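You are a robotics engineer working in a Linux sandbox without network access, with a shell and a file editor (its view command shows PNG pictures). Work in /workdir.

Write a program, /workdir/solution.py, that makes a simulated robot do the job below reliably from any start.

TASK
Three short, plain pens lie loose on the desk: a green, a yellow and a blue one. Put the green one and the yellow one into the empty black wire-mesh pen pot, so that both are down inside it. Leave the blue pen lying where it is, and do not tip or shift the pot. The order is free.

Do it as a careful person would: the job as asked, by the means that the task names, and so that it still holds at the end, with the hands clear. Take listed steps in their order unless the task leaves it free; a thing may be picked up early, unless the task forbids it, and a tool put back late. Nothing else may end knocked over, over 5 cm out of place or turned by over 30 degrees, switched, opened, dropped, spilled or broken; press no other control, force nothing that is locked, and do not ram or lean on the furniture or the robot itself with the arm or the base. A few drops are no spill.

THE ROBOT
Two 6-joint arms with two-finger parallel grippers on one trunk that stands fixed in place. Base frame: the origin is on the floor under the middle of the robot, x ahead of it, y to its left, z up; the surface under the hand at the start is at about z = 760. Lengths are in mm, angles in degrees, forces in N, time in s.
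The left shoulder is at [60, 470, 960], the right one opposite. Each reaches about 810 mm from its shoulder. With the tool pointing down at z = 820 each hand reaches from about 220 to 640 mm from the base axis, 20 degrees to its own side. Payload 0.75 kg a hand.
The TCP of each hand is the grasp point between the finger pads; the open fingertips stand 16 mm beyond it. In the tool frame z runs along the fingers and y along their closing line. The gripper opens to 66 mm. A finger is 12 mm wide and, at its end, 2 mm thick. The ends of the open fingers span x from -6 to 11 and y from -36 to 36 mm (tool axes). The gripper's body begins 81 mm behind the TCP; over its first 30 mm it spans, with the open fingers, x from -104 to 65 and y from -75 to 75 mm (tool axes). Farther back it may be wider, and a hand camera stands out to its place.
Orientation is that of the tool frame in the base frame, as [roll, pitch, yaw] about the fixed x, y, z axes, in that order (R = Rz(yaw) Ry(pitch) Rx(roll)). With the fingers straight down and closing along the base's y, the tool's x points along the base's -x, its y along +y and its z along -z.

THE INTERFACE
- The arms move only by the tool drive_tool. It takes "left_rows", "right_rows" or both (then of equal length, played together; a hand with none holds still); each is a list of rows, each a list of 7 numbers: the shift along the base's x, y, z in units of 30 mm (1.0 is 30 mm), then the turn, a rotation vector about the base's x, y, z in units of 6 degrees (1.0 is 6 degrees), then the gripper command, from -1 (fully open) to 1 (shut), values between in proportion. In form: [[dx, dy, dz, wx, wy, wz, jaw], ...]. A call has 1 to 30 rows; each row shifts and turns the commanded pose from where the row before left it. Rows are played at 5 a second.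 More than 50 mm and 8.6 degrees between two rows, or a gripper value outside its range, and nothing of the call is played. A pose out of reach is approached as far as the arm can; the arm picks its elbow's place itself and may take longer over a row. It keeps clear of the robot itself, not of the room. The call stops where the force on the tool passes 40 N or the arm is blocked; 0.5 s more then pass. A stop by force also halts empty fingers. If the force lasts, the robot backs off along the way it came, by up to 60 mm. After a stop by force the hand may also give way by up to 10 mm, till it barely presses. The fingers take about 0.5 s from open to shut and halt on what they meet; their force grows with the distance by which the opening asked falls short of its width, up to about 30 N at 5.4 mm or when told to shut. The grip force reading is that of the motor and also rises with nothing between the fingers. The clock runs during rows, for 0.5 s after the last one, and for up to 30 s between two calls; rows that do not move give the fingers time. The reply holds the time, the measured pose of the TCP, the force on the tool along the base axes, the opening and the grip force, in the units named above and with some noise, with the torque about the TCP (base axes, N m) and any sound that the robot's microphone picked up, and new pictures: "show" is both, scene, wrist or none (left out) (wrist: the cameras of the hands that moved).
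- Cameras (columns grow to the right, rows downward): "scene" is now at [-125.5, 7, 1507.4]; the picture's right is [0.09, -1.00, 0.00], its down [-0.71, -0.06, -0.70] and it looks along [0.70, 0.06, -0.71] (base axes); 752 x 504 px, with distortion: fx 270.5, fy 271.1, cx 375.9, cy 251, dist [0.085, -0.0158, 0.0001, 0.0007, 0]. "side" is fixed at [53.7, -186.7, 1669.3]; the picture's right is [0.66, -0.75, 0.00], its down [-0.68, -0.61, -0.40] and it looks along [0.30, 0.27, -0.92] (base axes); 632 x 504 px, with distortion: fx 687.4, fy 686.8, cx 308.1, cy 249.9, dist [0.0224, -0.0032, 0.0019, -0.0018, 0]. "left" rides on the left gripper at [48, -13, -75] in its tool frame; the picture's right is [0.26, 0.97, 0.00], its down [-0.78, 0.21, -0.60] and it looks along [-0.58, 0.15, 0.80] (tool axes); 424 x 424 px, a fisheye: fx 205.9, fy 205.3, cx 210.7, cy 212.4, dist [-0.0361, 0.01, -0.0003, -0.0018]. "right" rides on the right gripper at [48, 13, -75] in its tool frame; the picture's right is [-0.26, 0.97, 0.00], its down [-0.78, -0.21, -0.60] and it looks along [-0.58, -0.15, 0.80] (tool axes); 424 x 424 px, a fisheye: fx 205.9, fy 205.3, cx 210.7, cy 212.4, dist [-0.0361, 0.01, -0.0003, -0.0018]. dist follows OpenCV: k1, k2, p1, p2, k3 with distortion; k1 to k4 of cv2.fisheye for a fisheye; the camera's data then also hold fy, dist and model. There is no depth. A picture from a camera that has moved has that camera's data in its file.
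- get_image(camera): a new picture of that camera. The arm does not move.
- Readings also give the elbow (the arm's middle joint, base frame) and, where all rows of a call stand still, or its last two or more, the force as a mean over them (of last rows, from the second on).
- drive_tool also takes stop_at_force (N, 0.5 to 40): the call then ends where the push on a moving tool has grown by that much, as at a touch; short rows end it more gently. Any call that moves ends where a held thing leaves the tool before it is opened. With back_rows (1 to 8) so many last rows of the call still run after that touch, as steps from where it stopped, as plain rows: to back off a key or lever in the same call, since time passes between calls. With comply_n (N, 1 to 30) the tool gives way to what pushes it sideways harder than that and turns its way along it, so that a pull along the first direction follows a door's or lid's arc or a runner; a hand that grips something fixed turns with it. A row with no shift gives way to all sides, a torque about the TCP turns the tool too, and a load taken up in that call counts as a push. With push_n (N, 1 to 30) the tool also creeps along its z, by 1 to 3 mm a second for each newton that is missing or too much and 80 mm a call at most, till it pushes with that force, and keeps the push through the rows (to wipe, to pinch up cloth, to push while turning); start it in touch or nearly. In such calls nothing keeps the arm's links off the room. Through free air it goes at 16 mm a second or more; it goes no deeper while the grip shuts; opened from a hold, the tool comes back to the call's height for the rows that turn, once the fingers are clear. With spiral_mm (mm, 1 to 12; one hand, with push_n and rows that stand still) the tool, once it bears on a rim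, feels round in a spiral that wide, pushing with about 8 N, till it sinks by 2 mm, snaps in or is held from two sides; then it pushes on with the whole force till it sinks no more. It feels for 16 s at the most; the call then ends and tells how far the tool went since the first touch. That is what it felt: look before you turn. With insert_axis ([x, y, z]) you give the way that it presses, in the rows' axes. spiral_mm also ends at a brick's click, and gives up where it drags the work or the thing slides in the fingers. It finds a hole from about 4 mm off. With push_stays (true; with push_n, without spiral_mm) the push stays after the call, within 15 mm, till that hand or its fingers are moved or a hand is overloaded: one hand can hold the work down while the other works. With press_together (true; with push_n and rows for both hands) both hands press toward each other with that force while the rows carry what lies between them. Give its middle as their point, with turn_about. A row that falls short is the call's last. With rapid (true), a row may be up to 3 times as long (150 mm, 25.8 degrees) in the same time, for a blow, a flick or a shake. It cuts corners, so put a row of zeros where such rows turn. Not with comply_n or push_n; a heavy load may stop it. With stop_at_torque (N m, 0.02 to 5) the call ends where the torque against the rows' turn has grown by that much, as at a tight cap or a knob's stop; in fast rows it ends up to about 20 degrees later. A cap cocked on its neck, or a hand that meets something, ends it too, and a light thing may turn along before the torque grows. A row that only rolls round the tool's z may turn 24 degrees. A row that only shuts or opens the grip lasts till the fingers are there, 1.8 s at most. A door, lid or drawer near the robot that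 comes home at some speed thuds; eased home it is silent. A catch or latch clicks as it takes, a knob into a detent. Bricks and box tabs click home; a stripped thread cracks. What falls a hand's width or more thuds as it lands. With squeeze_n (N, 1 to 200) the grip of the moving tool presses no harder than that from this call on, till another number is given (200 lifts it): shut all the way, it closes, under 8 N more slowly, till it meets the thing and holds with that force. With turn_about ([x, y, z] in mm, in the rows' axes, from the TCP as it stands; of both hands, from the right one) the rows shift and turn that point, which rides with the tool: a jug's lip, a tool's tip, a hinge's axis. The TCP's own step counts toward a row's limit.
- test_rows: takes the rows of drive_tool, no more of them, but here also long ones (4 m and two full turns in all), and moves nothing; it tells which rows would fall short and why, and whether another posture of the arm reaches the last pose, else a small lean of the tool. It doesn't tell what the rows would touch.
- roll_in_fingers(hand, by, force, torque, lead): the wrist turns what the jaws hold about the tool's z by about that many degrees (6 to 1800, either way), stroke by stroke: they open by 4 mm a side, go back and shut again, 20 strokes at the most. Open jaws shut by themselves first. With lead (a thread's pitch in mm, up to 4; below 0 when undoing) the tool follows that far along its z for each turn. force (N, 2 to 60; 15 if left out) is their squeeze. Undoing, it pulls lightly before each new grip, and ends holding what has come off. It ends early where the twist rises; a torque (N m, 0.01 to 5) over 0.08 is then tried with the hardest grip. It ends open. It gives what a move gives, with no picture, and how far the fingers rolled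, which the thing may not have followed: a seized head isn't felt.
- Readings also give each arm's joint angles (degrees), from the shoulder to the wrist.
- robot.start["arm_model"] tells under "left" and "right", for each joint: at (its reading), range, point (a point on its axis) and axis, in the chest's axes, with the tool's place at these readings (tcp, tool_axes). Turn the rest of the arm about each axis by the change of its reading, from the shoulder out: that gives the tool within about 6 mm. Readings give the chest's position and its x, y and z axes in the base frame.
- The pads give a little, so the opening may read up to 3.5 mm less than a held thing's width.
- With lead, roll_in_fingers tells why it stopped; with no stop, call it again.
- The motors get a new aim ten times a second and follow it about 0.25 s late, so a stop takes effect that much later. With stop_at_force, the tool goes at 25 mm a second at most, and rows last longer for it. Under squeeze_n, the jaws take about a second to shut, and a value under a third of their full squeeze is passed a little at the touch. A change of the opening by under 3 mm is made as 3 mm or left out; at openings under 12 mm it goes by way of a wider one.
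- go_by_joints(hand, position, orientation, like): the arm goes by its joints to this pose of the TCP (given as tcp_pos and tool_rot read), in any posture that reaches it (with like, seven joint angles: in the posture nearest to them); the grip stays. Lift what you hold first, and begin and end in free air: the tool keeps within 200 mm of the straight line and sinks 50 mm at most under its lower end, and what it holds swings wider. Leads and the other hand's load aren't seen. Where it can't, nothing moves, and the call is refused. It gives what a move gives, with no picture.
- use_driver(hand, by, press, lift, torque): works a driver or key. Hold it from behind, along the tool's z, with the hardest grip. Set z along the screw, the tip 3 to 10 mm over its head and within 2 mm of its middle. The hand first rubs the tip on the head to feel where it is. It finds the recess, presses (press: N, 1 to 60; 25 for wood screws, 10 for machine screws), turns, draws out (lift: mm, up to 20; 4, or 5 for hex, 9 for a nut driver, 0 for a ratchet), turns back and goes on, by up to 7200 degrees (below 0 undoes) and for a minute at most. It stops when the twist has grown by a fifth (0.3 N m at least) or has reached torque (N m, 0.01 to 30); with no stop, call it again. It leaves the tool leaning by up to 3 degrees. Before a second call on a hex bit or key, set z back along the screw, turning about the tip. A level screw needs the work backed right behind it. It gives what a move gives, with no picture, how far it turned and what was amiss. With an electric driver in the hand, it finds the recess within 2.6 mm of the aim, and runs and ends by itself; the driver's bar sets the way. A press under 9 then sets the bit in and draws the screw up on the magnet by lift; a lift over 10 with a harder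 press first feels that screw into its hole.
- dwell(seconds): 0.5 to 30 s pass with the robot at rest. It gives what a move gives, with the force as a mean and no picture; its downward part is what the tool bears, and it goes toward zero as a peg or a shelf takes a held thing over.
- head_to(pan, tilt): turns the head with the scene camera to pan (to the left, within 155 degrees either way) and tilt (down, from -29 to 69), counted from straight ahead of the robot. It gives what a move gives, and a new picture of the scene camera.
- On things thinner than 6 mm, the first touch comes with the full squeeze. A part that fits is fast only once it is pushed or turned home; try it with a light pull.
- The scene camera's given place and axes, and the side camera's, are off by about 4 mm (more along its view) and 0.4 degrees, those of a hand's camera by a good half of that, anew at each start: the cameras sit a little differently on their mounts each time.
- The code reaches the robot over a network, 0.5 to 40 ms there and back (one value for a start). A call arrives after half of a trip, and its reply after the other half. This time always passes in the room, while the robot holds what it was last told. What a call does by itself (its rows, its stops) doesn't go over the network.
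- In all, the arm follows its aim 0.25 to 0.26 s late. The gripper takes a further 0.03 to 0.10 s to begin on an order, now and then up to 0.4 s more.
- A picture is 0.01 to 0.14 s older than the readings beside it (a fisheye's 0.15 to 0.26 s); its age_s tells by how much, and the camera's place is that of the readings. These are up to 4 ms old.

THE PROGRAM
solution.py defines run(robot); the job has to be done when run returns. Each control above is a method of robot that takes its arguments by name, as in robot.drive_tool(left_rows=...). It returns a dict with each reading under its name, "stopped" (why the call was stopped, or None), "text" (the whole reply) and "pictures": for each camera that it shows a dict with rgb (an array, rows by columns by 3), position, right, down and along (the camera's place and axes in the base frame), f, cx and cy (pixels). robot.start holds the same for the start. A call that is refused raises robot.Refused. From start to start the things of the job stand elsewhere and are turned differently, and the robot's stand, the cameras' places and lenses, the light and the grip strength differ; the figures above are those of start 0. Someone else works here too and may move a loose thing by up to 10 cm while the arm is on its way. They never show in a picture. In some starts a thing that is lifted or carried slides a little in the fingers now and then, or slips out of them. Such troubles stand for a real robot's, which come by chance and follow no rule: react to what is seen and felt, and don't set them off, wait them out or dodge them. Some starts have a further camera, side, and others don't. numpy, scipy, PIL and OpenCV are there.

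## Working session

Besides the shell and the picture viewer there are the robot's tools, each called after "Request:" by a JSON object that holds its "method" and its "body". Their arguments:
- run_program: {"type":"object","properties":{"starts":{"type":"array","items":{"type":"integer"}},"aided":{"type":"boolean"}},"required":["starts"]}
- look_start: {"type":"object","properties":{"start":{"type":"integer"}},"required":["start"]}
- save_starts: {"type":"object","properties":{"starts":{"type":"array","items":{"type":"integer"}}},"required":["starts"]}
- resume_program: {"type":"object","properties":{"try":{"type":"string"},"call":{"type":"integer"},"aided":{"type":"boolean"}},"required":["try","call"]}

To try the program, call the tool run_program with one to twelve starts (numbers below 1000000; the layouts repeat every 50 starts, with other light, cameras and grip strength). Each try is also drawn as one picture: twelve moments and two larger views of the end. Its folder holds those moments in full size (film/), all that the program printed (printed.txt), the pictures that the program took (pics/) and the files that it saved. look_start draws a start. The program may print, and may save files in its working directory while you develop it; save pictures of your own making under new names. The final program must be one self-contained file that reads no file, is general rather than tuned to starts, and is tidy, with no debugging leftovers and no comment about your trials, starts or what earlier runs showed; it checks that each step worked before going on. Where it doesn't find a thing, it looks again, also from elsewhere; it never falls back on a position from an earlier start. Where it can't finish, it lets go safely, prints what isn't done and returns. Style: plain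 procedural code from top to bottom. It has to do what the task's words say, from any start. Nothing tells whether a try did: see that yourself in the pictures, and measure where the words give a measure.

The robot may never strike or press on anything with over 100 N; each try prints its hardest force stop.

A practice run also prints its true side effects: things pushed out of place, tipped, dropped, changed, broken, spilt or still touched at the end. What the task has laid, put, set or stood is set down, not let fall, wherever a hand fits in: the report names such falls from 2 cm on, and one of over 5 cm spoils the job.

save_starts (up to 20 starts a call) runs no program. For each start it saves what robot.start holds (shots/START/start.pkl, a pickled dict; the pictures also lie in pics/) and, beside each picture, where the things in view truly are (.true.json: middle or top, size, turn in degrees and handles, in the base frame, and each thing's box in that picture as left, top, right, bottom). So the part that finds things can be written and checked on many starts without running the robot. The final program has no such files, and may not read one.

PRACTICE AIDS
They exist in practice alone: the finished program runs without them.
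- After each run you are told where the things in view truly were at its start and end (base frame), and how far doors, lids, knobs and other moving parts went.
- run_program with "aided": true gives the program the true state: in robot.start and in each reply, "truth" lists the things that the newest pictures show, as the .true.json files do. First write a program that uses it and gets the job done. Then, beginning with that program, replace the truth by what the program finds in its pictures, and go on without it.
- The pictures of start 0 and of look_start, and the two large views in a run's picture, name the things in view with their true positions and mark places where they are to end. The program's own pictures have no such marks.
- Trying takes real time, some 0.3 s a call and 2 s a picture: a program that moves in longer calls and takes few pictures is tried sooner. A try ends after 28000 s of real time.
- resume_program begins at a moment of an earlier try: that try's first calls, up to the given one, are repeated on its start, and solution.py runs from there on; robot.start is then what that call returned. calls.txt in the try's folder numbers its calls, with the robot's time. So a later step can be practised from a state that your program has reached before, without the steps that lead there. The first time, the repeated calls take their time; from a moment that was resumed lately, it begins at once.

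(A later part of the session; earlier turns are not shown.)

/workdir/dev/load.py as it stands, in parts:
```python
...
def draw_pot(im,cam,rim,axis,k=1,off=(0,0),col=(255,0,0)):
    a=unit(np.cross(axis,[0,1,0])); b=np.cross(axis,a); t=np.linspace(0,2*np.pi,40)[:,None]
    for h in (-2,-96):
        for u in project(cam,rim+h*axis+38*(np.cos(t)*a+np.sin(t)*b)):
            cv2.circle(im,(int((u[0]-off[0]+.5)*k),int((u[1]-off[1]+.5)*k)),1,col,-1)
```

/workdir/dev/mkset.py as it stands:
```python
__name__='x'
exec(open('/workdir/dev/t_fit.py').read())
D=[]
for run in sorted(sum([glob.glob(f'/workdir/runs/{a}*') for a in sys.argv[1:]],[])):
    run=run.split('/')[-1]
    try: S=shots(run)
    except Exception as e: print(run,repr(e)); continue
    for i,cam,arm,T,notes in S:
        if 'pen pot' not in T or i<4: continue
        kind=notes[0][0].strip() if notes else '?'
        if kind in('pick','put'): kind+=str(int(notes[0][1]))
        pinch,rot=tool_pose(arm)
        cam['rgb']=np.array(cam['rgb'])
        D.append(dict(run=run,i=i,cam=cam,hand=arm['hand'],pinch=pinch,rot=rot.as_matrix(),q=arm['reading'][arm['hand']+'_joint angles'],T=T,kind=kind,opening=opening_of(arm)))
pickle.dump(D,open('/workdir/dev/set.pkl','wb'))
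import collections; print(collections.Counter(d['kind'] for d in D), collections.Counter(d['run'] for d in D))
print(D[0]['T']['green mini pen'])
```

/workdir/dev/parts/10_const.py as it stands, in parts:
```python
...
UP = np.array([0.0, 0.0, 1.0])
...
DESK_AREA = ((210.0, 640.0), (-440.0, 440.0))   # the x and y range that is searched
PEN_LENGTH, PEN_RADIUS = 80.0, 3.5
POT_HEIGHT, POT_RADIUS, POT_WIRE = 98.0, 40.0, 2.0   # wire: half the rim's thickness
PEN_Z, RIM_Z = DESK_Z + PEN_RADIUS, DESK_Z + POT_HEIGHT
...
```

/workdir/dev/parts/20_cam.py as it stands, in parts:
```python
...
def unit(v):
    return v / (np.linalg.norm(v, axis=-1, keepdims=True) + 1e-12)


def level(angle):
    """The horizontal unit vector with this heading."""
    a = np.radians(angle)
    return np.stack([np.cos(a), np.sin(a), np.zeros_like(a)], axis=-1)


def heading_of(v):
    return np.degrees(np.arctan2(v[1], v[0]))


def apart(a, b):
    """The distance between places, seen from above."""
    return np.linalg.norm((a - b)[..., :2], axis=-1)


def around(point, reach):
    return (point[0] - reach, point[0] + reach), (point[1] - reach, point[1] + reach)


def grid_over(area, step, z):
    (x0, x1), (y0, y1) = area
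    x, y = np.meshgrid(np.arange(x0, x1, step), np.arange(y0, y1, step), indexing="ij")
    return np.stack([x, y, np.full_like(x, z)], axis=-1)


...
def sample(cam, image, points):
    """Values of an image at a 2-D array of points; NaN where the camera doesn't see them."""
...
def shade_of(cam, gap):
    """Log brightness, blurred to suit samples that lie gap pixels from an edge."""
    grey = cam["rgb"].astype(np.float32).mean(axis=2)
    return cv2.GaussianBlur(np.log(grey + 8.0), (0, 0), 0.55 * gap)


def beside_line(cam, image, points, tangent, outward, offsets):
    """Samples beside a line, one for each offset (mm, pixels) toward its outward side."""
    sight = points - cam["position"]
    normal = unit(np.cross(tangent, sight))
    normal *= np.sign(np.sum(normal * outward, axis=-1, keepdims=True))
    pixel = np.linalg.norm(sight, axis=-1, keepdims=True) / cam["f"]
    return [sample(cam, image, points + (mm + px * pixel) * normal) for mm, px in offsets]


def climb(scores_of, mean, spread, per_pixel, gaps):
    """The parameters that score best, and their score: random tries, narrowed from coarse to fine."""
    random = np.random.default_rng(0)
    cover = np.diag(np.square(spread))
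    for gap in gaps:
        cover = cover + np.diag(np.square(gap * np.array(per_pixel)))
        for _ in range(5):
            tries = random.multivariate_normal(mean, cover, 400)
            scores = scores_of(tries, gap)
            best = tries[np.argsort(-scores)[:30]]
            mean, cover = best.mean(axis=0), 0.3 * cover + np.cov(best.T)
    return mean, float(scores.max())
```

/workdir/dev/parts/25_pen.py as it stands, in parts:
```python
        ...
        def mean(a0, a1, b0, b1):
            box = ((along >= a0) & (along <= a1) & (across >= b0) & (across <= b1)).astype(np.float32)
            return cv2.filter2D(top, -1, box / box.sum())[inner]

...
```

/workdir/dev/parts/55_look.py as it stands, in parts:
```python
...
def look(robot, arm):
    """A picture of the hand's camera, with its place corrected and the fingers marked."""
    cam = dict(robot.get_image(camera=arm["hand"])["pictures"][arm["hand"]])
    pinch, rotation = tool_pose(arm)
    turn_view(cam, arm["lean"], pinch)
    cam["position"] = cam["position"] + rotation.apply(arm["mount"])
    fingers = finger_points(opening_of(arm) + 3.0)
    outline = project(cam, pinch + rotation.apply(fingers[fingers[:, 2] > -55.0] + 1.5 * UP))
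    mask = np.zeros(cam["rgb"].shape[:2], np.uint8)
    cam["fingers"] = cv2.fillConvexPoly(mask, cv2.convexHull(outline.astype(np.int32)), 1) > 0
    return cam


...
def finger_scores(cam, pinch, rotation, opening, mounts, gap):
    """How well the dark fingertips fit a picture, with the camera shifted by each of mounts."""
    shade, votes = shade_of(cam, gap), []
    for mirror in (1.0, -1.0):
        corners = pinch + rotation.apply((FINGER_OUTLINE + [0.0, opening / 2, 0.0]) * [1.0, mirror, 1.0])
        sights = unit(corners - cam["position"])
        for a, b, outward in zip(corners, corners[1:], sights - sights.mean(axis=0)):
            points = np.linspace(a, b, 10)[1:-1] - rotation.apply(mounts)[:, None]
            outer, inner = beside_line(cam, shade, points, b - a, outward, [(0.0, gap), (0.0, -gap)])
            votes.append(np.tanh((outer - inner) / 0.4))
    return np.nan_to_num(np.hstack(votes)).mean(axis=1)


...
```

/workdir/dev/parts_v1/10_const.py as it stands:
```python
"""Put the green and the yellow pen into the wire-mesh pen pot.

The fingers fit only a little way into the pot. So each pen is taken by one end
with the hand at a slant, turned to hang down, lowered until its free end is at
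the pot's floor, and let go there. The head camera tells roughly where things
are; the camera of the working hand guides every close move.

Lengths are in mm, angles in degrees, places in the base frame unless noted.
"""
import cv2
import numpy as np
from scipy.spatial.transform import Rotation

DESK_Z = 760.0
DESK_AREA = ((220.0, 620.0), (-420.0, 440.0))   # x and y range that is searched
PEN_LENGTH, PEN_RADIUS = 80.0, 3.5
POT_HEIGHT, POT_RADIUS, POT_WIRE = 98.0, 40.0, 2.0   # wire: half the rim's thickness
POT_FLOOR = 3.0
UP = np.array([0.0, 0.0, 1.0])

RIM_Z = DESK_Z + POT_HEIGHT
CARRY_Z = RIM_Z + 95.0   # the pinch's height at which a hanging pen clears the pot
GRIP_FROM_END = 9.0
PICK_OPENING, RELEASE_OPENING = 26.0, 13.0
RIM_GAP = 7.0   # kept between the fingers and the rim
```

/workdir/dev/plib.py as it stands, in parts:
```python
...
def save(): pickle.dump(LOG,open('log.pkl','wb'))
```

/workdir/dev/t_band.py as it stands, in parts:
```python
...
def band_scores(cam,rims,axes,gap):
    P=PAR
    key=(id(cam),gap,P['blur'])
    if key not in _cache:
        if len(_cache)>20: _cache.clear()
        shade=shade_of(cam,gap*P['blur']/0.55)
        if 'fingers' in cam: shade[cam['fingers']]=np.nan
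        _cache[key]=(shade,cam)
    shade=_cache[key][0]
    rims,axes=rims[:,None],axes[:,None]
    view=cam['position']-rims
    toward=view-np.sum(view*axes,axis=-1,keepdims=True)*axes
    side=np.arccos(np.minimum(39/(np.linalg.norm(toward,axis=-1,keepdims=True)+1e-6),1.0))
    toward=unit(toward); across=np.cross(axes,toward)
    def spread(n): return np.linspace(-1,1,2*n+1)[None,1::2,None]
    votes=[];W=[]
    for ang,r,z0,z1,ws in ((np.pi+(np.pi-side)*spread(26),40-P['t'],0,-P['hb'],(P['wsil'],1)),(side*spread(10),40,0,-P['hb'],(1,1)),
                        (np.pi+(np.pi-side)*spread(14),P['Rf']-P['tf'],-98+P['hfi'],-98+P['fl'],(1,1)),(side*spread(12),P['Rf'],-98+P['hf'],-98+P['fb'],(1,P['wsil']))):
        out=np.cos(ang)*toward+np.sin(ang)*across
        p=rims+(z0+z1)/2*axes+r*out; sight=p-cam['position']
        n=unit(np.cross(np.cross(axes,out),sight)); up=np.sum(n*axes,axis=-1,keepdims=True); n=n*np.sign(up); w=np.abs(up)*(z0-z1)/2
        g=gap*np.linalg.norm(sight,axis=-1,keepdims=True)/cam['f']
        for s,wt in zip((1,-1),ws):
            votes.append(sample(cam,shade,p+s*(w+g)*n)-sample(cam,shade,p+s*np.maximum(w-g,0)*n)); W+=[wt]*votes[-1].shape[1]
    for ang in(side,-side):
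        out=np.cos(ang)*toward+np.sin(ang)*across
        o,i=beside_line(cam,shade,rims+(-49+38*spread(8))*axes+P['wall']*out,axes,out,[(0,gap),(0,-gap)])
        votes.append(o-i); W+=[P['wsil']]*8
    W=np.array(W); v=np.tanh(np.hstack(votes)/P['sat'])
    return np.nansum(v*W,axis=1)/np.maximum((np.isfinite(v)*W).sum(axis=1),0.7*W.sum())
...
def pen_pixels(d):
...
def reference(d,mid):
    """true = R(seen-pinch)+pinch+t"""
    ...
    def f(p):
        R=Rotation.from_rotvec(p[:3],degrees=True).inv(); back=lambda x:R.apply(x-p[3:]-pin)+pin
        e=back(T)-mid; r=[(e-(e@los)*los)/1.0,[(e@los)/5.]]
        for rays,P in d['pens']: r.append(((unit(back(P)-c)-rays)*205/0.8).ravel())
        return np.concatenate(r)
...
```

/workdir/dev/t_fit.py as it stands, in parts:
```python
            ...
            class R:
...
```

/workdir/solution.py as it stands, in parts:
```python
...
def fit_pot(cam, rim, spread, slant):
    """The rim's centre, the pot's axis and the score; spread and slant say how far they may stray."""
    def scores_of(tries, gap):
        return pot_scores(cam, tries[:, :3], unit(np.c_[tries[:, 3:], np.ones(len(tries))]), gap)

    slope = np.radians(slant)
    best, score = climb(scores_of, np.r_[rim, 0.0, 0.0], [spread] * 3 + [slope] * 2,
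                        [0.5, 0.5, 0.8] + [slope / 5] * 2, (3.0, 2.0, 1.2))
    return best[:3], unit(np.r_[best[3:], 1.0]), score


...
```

View /workdir/v/a.png

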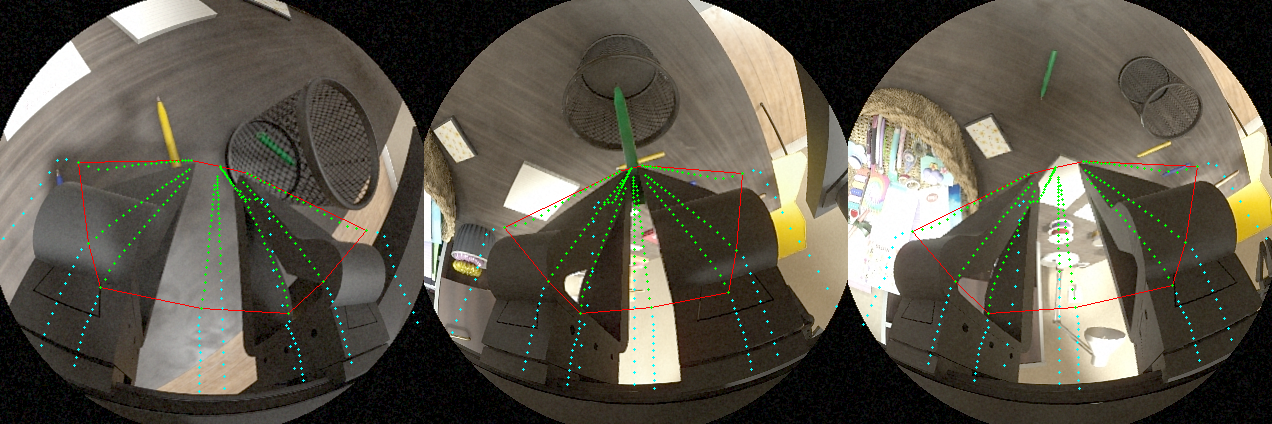

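```bash
cd /workdir && cp -r dev/parts dev/parts_v2 && cat > dev/parts/30_pot.py <<'E'


# ---------------------------------------------------------------- seeing the pot

# The upright faces of the hoops at the pot's rim and foot: radius, and top and
# bottom counted from the rim. The camera sees the outer face on the near side only.
INNER_FACES = ((37.5, 0.0, -7.0), (38.0, -88.5, -95.0))
OUTER_FACES = ((40.0, 0.0, -7.0), (41.0, -88.5, -98.0))


def pot_scores(cam, middles, axes, gap):
    """How well pots with these middles and axes fit a picture, from -1 to 1.

    The hoops' faces are darker than what borders them, and the mesh is darker
    than the desk along its two flanks.
    """
    shade = shade_of(cam, gap)
    if "fingers" in cam:
        shade[cam["fingers"]] = np.nan
    axes = axes[:, None]
    rims = middles[:, None] + POT_HEIGHT / 2 * axes
    view = cam["position"] - rims
    toward = view - np.sum(view * axes, axis=-1, keepdims=True) * axes
    flank = np.arccos(np.minimum(MESH_RADIUS / np.linalg.norm(toward, axis=-1, keepdims=True), 1.0))
    toward = unit(toward)
    across = np.cross(axes, toward)
    far = np.pi + (np.pi - flank) * np.linspace(-0.9, 0.9, 20)[:, None]
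    near = flank * np.linspace(-0.85, 0.85, 10)[:, None]

    contrasts, weights = [], []
    for angle, faces in ((far, INNER_FACES), (near, OUTER_FACES)):
        out = np.cos(angle) * toward + np.sin(angle) * across
        for radius, top, bottom in faces:
            points = rims + (top + bottom) / 2 * axes + radius * out
            normal, pixel = across_line(cam, points, np.cross(axes, out))
            half = np.abs(np.sum(normal * axes, axis=-1, keepdims=True)) * (top - bottom) / 2
            for way in (normal, -normal):
                contrasts.append(sample(cam, shade, points + (half + gap * pixel) * way)
                                 - sample(cam, shade, points + np.maximum(half - gap * pixel, 0.0) * way))
                weights.append(np.tanh(half / pixel)[..., 0])
    for angle in (flank, -flank):
        out = np.cos(angle) * toward + np.sin(angle) * across
        points = rims + np.linspace(-14.0, -82.0, 10)[:, None] * axes + MESH_RADIUS * out
        contrasts.append(edge_contrast(cam, shade, points, axes, out, gap))
        weights.append(np.ones(points.shape[:2]))
    votes, weights = np.tanh(np.hstack(contrasts) / 0.2), np.hstack(weights)
    seen = np.sum(weights * np.isfinite(votes), axis=1)
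    return np.nansum(weights * votes, axis=1) / np.maximum(seen, 0.7 * weights.sum(axis=1))


def fit_pot(cam, rim, spread, slant):
    """The rim's centre, the pot's axis and the score; spread and slant say how far they may stray."""
    def scores_of(tries, gap):
        return pot_scores(cam, tries[:, :3], unit(np.c_[tries[:, 3:], np.ones(len(tries))]), gap)

    slope = np.radians(slant)
    best, score = climb(scores_of, np.r_[rim - POT_HEIGHT / 2 * UP, 0.0, 0.0], [spread] * 3 + [slope] * 2,
                        [0.5, 0.5, 0.8] + [slope / 5] * 2, (3.0, 2.0, 1.2))
    axis = unit(np.r_[best[3:], 1.0])
    return best[:3] + POT_HEIGHT / 2 * axis, axis, score


def search_pot(cam, area, slant):
    """The best of the fits that start at the likeliest places in the area."""
    middles = grid_over(area, 5.0, RIM_Z - POT_HEIGHT / 2).reshape(-1, 3)
    distance = np.linalg.norm(middles.mean(axis=0) - cam["position"])
    gap = float(np.clip(4.0 * cam["f"] / distance, 1.3, 4.0))
    scores = np.concatenate([pot_scores(cam, part, np.tile(UP, (len(part), 1)), gap)
                             for part in np.array_split(middles, len(middles) // 3000 + 1)])
    fits = []
    for _ in range(3):
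        middle = middles[scores.argmax()]
        scores[apart(middles, middle) < 20.0] = -1.0
        fits.append(fit_pot(cam, middle + POT_HEIGHT / 2 * UP, 6.0, slant))
    return max(fits, key=lambda fit: fit[2])
E
python3 - <<'E'
import re
p='dev/parts/20_cam.py'; s=open(p).read()
a=s.index('def beside_line'); b=s.index('def climb')
s=s[:a]+'''def across_line(cam, points, tangent):
    """At points of a line: the direction that crosses it in the picture, and a pixel's size."""
    sight = points - cam["position"]
    return unit(np.cross(tangent, sight)), np.linalg.norm(sight, axis=-1, keepdims=True) / cam["f"]


def edge_contrast(cam, shade, points, tangent, outward, gap):
    """How much brighter it is gap pixels from a line on its outward side than on the other."""
    normal, pixel = across_line(cam, points, tangent)
    step = gap * pixel * normal * np.sign(np.sum(normal * outward, axis=-1, keepdims=True))
    return sample(cam, shade, points + step) - sample(cam, shade, points - step)


'''+s[b:]
open(p,'w').write(s)
p='dev/parts/10_const.py'; s=open(p).read()
s=s.replace("POT_HEIGHT, POT_RADIUS, POT_WIRE = 98.0, 40.0, 2.0   # wire: half the rim's thickness","POT_HEIGHT, POT_RADIUS, MESH_RADIUS = 98.0, 40.0, 39.0")
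open(p,'w').write(s)
p='dev/parts/55_look.py'; s=open(p).read()
s=s.replace('''            outer, inner = beside_line(cam, shade, points, b - a, outward, [(0.0, gap), (0.0, -gap)])
            votes.append(np.tanh((outer - inner) / 0.4))
''','''            votes.append(np.tanh(edge_contrast(cam, shade, points, b - a, outward, gap) / 0.4))
''')
s=s.replace('''    mask = np.zeros(cam["rgb"].shape[:2], np.uint8)
''','''    mask = np.zeros(cam["rgb"].shape[:2], np.uint8)
    outline = np.vstack([outline, len(mask) * np.array([[-0.5, 1.0], [1.5, 1.0]])])
''')
open(p,'w').write(s)
E
grep -n "POT_WIRE\|search_pot\|fit_pot" dev/parts/*.py
python3 dev/mkset.py 020 019 > /dev/null
cat > dev/t_band3.py <<'E'
__name__='x'
exec(open('/workdir/dev/t_band.py').read())
D=pickle.load(open('/workdir/dev/set.pkl','rb')); rows=[]
for d in D:
    if d['kind'] in('?','pick20') or d['run'].startswith('019') and d['kind']!='pot': continue
    cam=d['cam']; T=np.array(d['T']['pen pot']['centre']); t=time.time()
    wide=d['kind'] in('pot','tip')
    r,a,s=search_pot(cam,DESK_AREA if wide else around(T,60),4.); t=time.time()-t
    d['pens']=pen_pixels(d); e=np.array([np.nan]*2); d['fit']=(r,a,s)
    if len(d['pens'])>=2 and apart(r,T)<40:
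        x,sd,res=reference(d,r-49*a); ra=Rotation.from_rotvec(x[:3],degrees=True).inv().apply(UP); v=level(heading_of(cam['position']-r))
        if sd[:2].max()<2.2: e=np.degrees([(a-ra)@v,(a-ra)@np.cross(UP,v)])
    rows.append((d['kind'],s,apart(r,T),*e,t))
    if apart(r,T)>30 or s<0.5: print(d['run'],d['i'],d['kind'],r-T-49*UP,np.degrees(a[:2]),round(s,2),flush=True)
for k in sorted(set(r[0] for r in rows)):
    A=np.array([r[1:] for r in rows if r[0]==k]); ok=A[:,1]<30
    print(k,len(A),'score',np.percentile(A[ok,0],[0,25,50,100]).round(2)*100,'lean err',np.nanmean(A[:,2:4],0),np.nanstd(A[:,2:4],0),np.isfinite(A[:,2]).sum(),'t',A[:,4].mean().round(1))
pickle.dump(D,open('/workdir/dev/set3.pkl','wb'))
E
time python3 dev/t_band3.py 2>&1 | grep -v Warn
```

```text
dev/parts/30_pot.py:51:def fit_pot(cam, rim, spread, slant):
dev/parts/30_pot.py:63:def search_pot(cam, area, slant):
dev/parts/30_pot.py:74:        fits.append(fit_pot(cam, middle + POT_HEIGHT / 2 * UP, 6.0, slant))
dev/parts/55_look.py:68:    rim, axis, score = fit_pot(cam, search_pot(cam, area), 6.0, 4.0)
dev/parts/60_plan.py:68:    pen_gap = POT_RADIUS - 2 * POT_WIRE - PEN_RADIUS - apart(pen, 0.0).max(axis=1)
dev/parts/60_plan.py:69:    room = (RIM_GAP + POT_WIRE) ** 2 - (apart(body, 0.0) - POT_RADIUS + POT_WIRE) ** 2
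dev/parts/60_plan.py:70:    height = np.where(room > 0, np.sqrt(np.abs(room)) - POT_WIRE - body[..., 2], -np.inf).max(axis=1)
dev/parts/70_task.py:16:    for spot, arm in itertools.product([search_pot(scene, DESK_AREA)] + LOOKOUTS, arms):
dev/parts/70_task.py:61:    there = fit_pot(cam, rim, 6.0, 1.0)[2]
dev/parts/70_task.py:62:    seen, _, score = fit_pot(cam, search_pot(cam, around(rim, 130.0)), 4.0, 1.0)
dev/parts/70_task.py:117:        seen, _, score = fit_pot(cam, rim, 3.0, 0.0)
dev/parts/70_task.py:128:    note('down', tool_pose(arm)[0] - rim - offset, *fit_pot(look(robot, arm), rim, 2.0, 0.0)[::2])
020_start1 7 pick120 [ 21.2 -27.4   0.9] [ 1.3 -3. ] 0.88
020_start1 8 pick60 [ 25.8 -27.4   6.4] [ 0.6 -3.2] 0.86
020_start6 21 tip [-152.8   37.3  -88.6] [10.9  9.4] 0.72
  print(k,len(A),'score',np.percentile(A[ok,0],[0,25,50,100]).round(2)*100,'lean err',np.nanmean(A[:,2:4],0),np.nanstd(A[:,2:4],0),np.isfinite(A[:,2]).sum(),'t',A[:,4].mean().round(1))
  var = nanvar(a, axis=axis, dtype=dtype, out=out, ddof=ddof,
down 11 score [53. 58. 59. 69.] lean err [nan nan] [nan nan] 0 t 0.7
pick120 20 score [67. 84. 86. 93.] lean err [ 1.3 -0.8] [1.  0.7] 3 t 0.7
pick60 19 score [52. 70. 80. 91.] lean err [nan nan] [nan nan] 0 t 0.7
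pot 77 score [67. 74. 78. 88.] lean err [0.8 0.1] [0.7 1.4] 23 t 1.2
put22 11 score [64. 67. 68. 76.] lean err [nan nan] [nan nan] 0 t 0.7
put55 11 score [67. 70. 71. 75.] lean err [nan nan] [nan nan] 0 t 0.7
put95 11 score [59. 67. 70. 77.] lean err [ 1.2 -0.7] [0.1 1. ] 2 t 0.7
tip 15 score [58. 64. 68. 73.] lean err [1.7 0.6] [0.4 0.6] 2 t 1.2
real	4m3.571s
user	3m58.946s
sys	0m4.908s
```

```bash
cd /workdir && cat > dev/t_band4.py <<'E'
__name__='x'
exec(open('/workdir/dev/t_band.py').read())
D=pickle.load(open('/workdir/dev/set3.pkl','rb')); R=[]
for d in D:
    if 'fit' not in d or d['kind'] not in('tip','pot','pick60','pick120') or (d['i']%2 and d['i']!=21): continue
    cam=d['cam']; T=np.array(d['T']['pen pot']['centre'])
    middles=grid_over(DESK_AREA,5.,809.).reshape(-1,3); middles=middles[apart(middles,T)>70]
    sc=np.concatenate([pot_scores(cam,p,np.tile(UP,(len(p),1)),3.) for p in np.array_split(middles,6)])
    fits=[]
    for _ in range(3):
        m=middles[sc.argmax()]; sc[apart(middles,m)<20]=-1; f=fit_pot(cam,m+49*UP,6.,4.)
        if apart(f[0],T)>45: fits.append(f)
    if fits: f=max(fits,key=lambda f:f[2]); R.append((f[2],f,d))
R.sort(key=lambda r:-r[0]); print(np.array([r[0] for r in R])*100); ims=[]
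for s,(r,a,_),d in R[:4]:
    print(d['run'],d['i'],d['kind'],s,r,np.degrees(a[:2]))
    im=(255*(d['cam']['rgb']/255.)**0.7).astype(np.uint8).copy(); draw_pot(im,d['cam'],r,a); ims.append(im)
Image.fromarray(np.hstack(ims)).save('v/a.png')
print('plausible',[round(s,2) for s,(r,a,_),d in R if a[2]>np.cos(np.radians(10)) and abs(r[2]-858)<30][:12])
E
time python3 dev/t_band4.py
```

```text
[72.2 53.  52.8 51.6 48.2 46.5 46.4 45.5 45.  44.8 44.8 44.7 44.6 44.  43.6 42.7 42.3 42.3 42.2 41.9 41.3 40.9 40.3 40.3 39.7 39.6 39.5 38.8 38.6 38.6 38.3 38.2 38.2 38.2 38.  37.3 37.  36.9 36.5
 36.3 35.9 35.8 34.5 33.9 33.2 33.1 33.1 32.9 32.8 32.8 32.7 32.5 32.1 31.9 31.4 31.2 31.1 30.7 30.4 30.2 29.7 29.7 29.4 29.3 27.6 27.1 27.  26.7 24.8 24.7 24.3 22.9 22.8]
020_start6 21 tip 0.7220754996298374 [215.2  80.3 769.4] [10.9  9.4]
020_start1 4 pot 0.5295060250001836 [ 335.7 -127.2  833.6] [-10.8   5.4]
020_start5 28 tip 0.5278769733374125 [506.4  79.2 774.2] [-27.1  19.3]
020_start1 18 pick120 0.5160244781796294 [ 505.2 -171.3  868.4] [11.8 -2.2]
plausible [0.46, 0.42, 0.41, 0.4, 0.4, 0.4, 0.39, 0.39, 0.37, 0.36, 0.36, 0.36]
real	1m21.715s
user	1m19.139s
sys	0m2.569s
```

View /workdir/v/a.png

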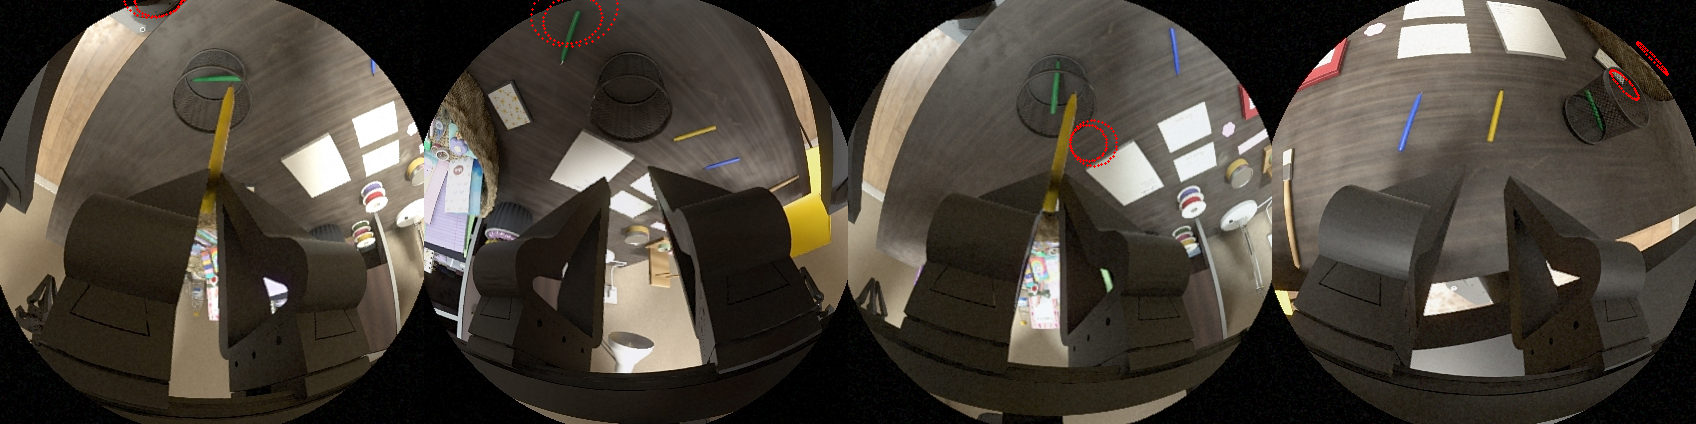

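```bash
cd /workdir && cat > dev/t_band5.py <<'E'
__name__='x'
exec(open('/workdir/dev/t_band.py').read())
D=pickle.load(open('/workdir/dev/set3.pkl','rb'))
seen=set()
for d in D:
    if 'fit' not in d or len(d['pens'])<1 or not d['run'].startswith('020'): continue
    r,a,s=d['fit']; T=np.array(d['T']['pen pot']['centre'])
    if apart(r,T)>45: continue
    key=(d['run'],d['hand'],d['kind'],tuple(np.round(np.array(d['q'])/15)))
    if key in seen or d['kind'] in('put22','down','pick60','put55'): continue
    seen.add(key)
    cam=d['cam']; c=cam['position']; pin=d['pinch']; mid=r-49*a; los=unit(mid-c)
    def f(p):
        R=Rotation.from_rotvec(p[:3],degrees=True).inv(); back=lambda x:R.apply(x-p[3:]-pin)+pin
        e=back(T)-mid; rr=[(e-(e@los)*los)/1.0,[(e@los)/3.],np.degrees(R.apply(UP)-a)[:2]/1.2]
        for rays,P in d['pens']: rr.append(((unit(back(P)-c)-rays)*205/1.0).ravel())
        return np.concatenate(rr)
    x=least_squares(f,np.zeros(6)).x
    print(d['run'][9:],d['hand'][0],d['kind'].ljust(7),'rot',x[:3],'tool',d['rot'].T@x[:3],'t',x[3:].round(),'q',np.round(d['q']).astype(int)[[0,1,3,4,5,6]])
E
python3 dev/t_band5.py | sort -s -k1,2
```

```text
1 l pot     rot [-0.6  1.8  1.5] tool [ 1.   0.8 -2. ] t [ 4. -2.  3.] q [46  7 97  0 54  0]
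1 l pot     rot [0.4 1.7 2. ] tool [ 0.9 -1.8 -1.8] t [-1. -3.  4.] q [  70  -17  131  -36   47 -112]
1 l pick120 rot [-0.1  1.5  2. ] tool [ 0.7 -1.3 -2.1] t [0. 3. 2.] q [ 63   0 134 -59  26 -88]
1 l pot     rot [-0.1  1.3  1.8] tool [ 0.2  0.8 -2.1] t [ 1. -5.  5.] q [ 44  -2 109   0  51   0]
1 l pot     rot [0.8 0.6 1.9] tool [ 0.7 -1.1 -1.7] t [ 1. -3. 17.] q [  7 -20 134  42  54  83]
1 l pick120 rot [1.8 0.1 2.3] tool [ 1.4 -2.2 -1.3] t [ 2.  2. 18.] q [ 10   0 142  76  44  39]
1 r pot     rot [-1.4 -4.2  3.9] tool [ 2.5 -1.5 -5.1] t [ 3.  8. -5.] q [53 22 78  0 59  0]
1 r pot     rot [-4.1 -4.5  5. ] tool [ 3.8 -0.3 -6.9] t [ 2. 14.  1.] q [46  6 99  0 53  0]
1 r pot     rot [-1.8 -3.4  5.4] tool [ 0.9  2.9 -5.9] t [ 1. 14.  3.] q [  73   -8  122  -39   52 -101]
1 r pick120 rot [-2.6 -2.2  6.4] tool [ 1.8  1.  -7. ] t [-8. 17.  2.] q [ 64   1 134 -64  30 -77]
1 r tip     rot [-1.8 -4.7  3.6] tool [ 3.4 -1.6 -5. ] t [ 2.  9. -4.] q [52 22 76 -1 63  0]
1 r put95   rot [-2.  -4.8  3.5] tool [ 3.3 -1.1 -5.2] t [-0.  9. -4.] q [51 27 74  5 57 -3]
2 l pot     rot [1.8 3.4 0.6] tool [ 1.3  3.5 -1.1] t [ 5.  5. -5.] q [51 14 89  0 55 -1]
2 l pot     rot [ 0.3  3.5 -0.1] tool [-1.9 -2.4 -1.7] t [ 3. -2.  1.] q [ 32 -12 126  29  38 145]
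2 l pot     rot [ 0.2  3.6 -0.4] tool [-2.2 -2.4 -1.5] t [ 4. -2.  2.] q [ 31 -13 128  31  37 141]
2 l pot     rot [0.2 2.9 0.3] tool [-1.4 -1.9 -1.7] t [ 0. -3. -1.] q [ 32 -13 127  29  37 145]
2 l pot     rot [ 0.3  3.2 -0.1] tool [-1.8 -2.2 -1.5] t [ 2. -3.  0.] q [ 31 -12 127  31  38 142]
2 l pot     rot [ 0.2  2.7 -0.3] tool [-1.5 -1.9 -1.3] t [ 2. -5.  3.] q [ 28  -7 122  38  43 138]
2 l pick120 rot [0.6 3.2 0.8] tool [-1.3 -2.5 -1.9] t [ 2.  4. -3.] q [ 41  12 114  20  29 157]
2 l pot     rot [-0.1  2.2 -0.5] tool [-1.8 -1.1 -0.8] t [ 0. -4.  2.] q [ 28  -6 121  36  42 131]
2 l tip     rot [1.8 3.6 0.5] tool [ 1.5  3.6 -1. ] t [ 5.  5. -5.] q [52 14 86  0 60 -1]
2 r pot     rot [-2.1 -1.2 -0.5] tool [ 2.2  1.1 -0.4] t [ 3. -4. -5.] q [58 37 54  0 69  0]
2 r pot     rot [-4.3 -0.1  1.2] tool [ 2.6  2.8 -2.4] t [4. 4. 1.] q [42 13 89  0 56 -1]
2 r pot     rot [-3.6 -1.6  0.6] tool [-2.9  0.4 -2.7] t [5. 2. 2.] q [  65   -6  120  -36   46 -113]
2 r pick120 rot [-1.9 -1.3  0.5] tool [-1.2  0.9 -1.8] t [ 6.  0. -1.] q [ 58   7 126 -64  27 -75]
2 r put95   rot [-2.2 -1.1  0.6] tool [ 1.5  1.3 -1.6] t [ 3. -2. -8.] q [59 36 59  1 55  0]
3 l pot     rot [-0.5  0.4 -1.9] tool [ 1.2 -0.2  1.5] t [-0. -4.  2.] q [55  8 97  0 54  0]
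3 l pot     rot [ 0.3  0.1 -1.6] tool [0.4 0.3 1.6] t [ 0. -7.  5.] q [ 41   1 106   0  51   0]
3 l pot     rot [ 1.2  1.5 -1.3] tool [-0.7 -1.7  1.4] t [-2. -2. -1.] q [  67  -18  132  -38   46 -123]
3 l pick120 rot [ 0.1 -1.5  0.3] tool [1.  0.9 0.6] t [3. 3. 4.] q [ 27  -4 140  64  24 106]
3 r pot     rot [ 1.2 -1.2  1.1] tool [ 0.  -1.6 -1.2] t [-3.  5. -0.] q [62 30 64  0 64  0]
3 r pot     rot [ 0.6 -1.8  1.3] tool [ 0.4 -1.7 -1.6] t [-4.  6.  4.] q [49 14 87  0 56  0]
3 r pot     rot [-0.4  0.2  1.7] tool [ 0.7 -0.3 -1.6] t [-8.  6.  1.] q [  74   -5  119  -38   52 -104]
3 r pick120 rot [-0.   0.6  1.2] tool [ 0.9 -0.6 -0.8] t [-8.  2. -2.] q [ 65  10 123 -64  30 -79]
5 l pot     rot [ 3.2 -4.  -4.4] tool [-0.2  3.4  5.9] t [1. 3. 5.] q [ 77  38  58 -35  71 -95]
5 l pick120 rot [ 3.3 -3.2 -4.8] tool [-0.5  1.7  6.4] t [ 2. -1.  7.] q [ 71  42  66 -39  50 -89]
5 l tip     rot [ 4.7 -2.7 -5.7] tool [-3.   1.3  7.2] t [ 3. -2. -3.] q [47  7 94 -2 60  3]
5 l put95   rot [ 4.2 -2.7 -6.4] tool [-2.8  1.7  7.4] t [ 1. -1. -5.] q [45 17 87  6 60 -4]
5 l pot     rot [ 4.5 -2.8 -6.2] tool [-2.5  1.4  7.7] t [ 2. -2. -4.] q [46 14 90  0 56  0]
5 l pot     rot [ 5.3 -1.5 -6.1] tool [-2.5  2.   7.6] t [ 3. -3. -3.] q [37 10 94  0 54  0]
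5 l pot     rot [ 5.  -2.9 -6.8] tool [ 1.  -3.2  8.2] t [-1. -5. -7.] q [ 31 -13 128  35  38 147]
5 l pot     rot [ 5.9 -2.7 -6.2] tool [1.7 0.9 8.8] t [ 8. -5.  4.] q [  58  -18  132  -37   44 -126]
5 l pick120 rot [ 3.5 -3.1 -7.6] tool [-0.8 -2.2  8.6] t [-7. -6. -4.] q [ 23  -1 137  69  26 103]
5 l pot     rot [ 5.8 -2.5 -5.9] tool [ 1.7 -0.1  8.5] t [ 7. -5.  1.] q [  54  -16  130  -28   38 -132]
5 l pick120 rot [ 3.5 -2.9 -7.4] tool [-0.2 -1.4  8.6] t [-5. -5. -5.] q [ 31   0 133  47  19 139]
5 r pot     rot [-2.5  1.  -0. ] tool [ 0.4  2.7 -0.2] t [ 2. -6. -5.] q [58 25 74  0 50  0]
5 r pot     rot [-3.5  2.   1.2] tool [ 0.6  3.9 -1.6] t [4. 0. 1.] q [44 22 77  0 60  0]
6 l pot     rot [-0.  -2.3 -3.2] tool [-0.5 -1.4  3.6] t [-0. -7.  2.] q [53 13 91  0 54  0]
6 l pot     rot [ 1.3 -2.4 -3.1] tool [-1.1 -1.1  3.8] t [ 0. -8.  6.] q [38  6 99  0 53  0]
6 l pot     rot [ 0.9 -0.5 -4.4] tool [-1.7  0.2  4.2] t [ -2. -10.   4.] q [  58  -14  128  -34   42 -118]
6 l pick120 rot [ 0.7  0.4 -4.8] tool [-2.5 -0.8  4.1] t [-10.  -8.  -1.] q [ 52   2 132 -65  28 -78]
6 r pot     rot [-0.1 -2.7  2.4] tool [ 1.4 -1.3 -3.1] t [-1.  5.  0.] q [59 30 65  0 64  0]
6 r pot     rot [-1.2 -3.   2.2] tool [ 2.  -1.2 -3.2] t [-2.  6.  4.] q [47 21 78 -1 59  0]
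6 r pot     rot [-0.5 -2.   3. ] tool [ 0.8  1.7 -3.1] t [-6.  8.  1.] q [  68    5  106  -35   51 -112]
6 r pick120 rot [-1.7 -1.   3.8] tool [ 1.1  0.1 -4.1] t [-8.  8.  2.] q [ 59  11 121 -62  26 -85]
8 l pot     rot [ 3.6 -0.4 -1.2] tool [-2.2  2.3  2.2] t [ 2. -6.  1.] q [46  7 98  0 54  0]
8 l pot     rot [ 1.8  0.  -1.2] tool [ 0.7 -0.6  2. ] t [ 8. -0.  3.] q [  69   -9  123  -37   48 -110]
8 r pot     rot [ 1.4 -1.1  1.6] tool [-0.8 -1.8 -1.5] t [-3.  5.  4.] q [46  6 98  0 54  0]
8 r pot     rot [-0.5  1.   1.2] tool [ 0.6 -1.1 -1. ] t [-7.  8.  5.] q [  72  -14  128  -38   50 -106]
8 r put95   rot [ 1.9 -0.6  1.2] tool [-1.  -1.9 -0.8] t [-2.  2.  4.] q [56 29 69 -1 58  1]
```

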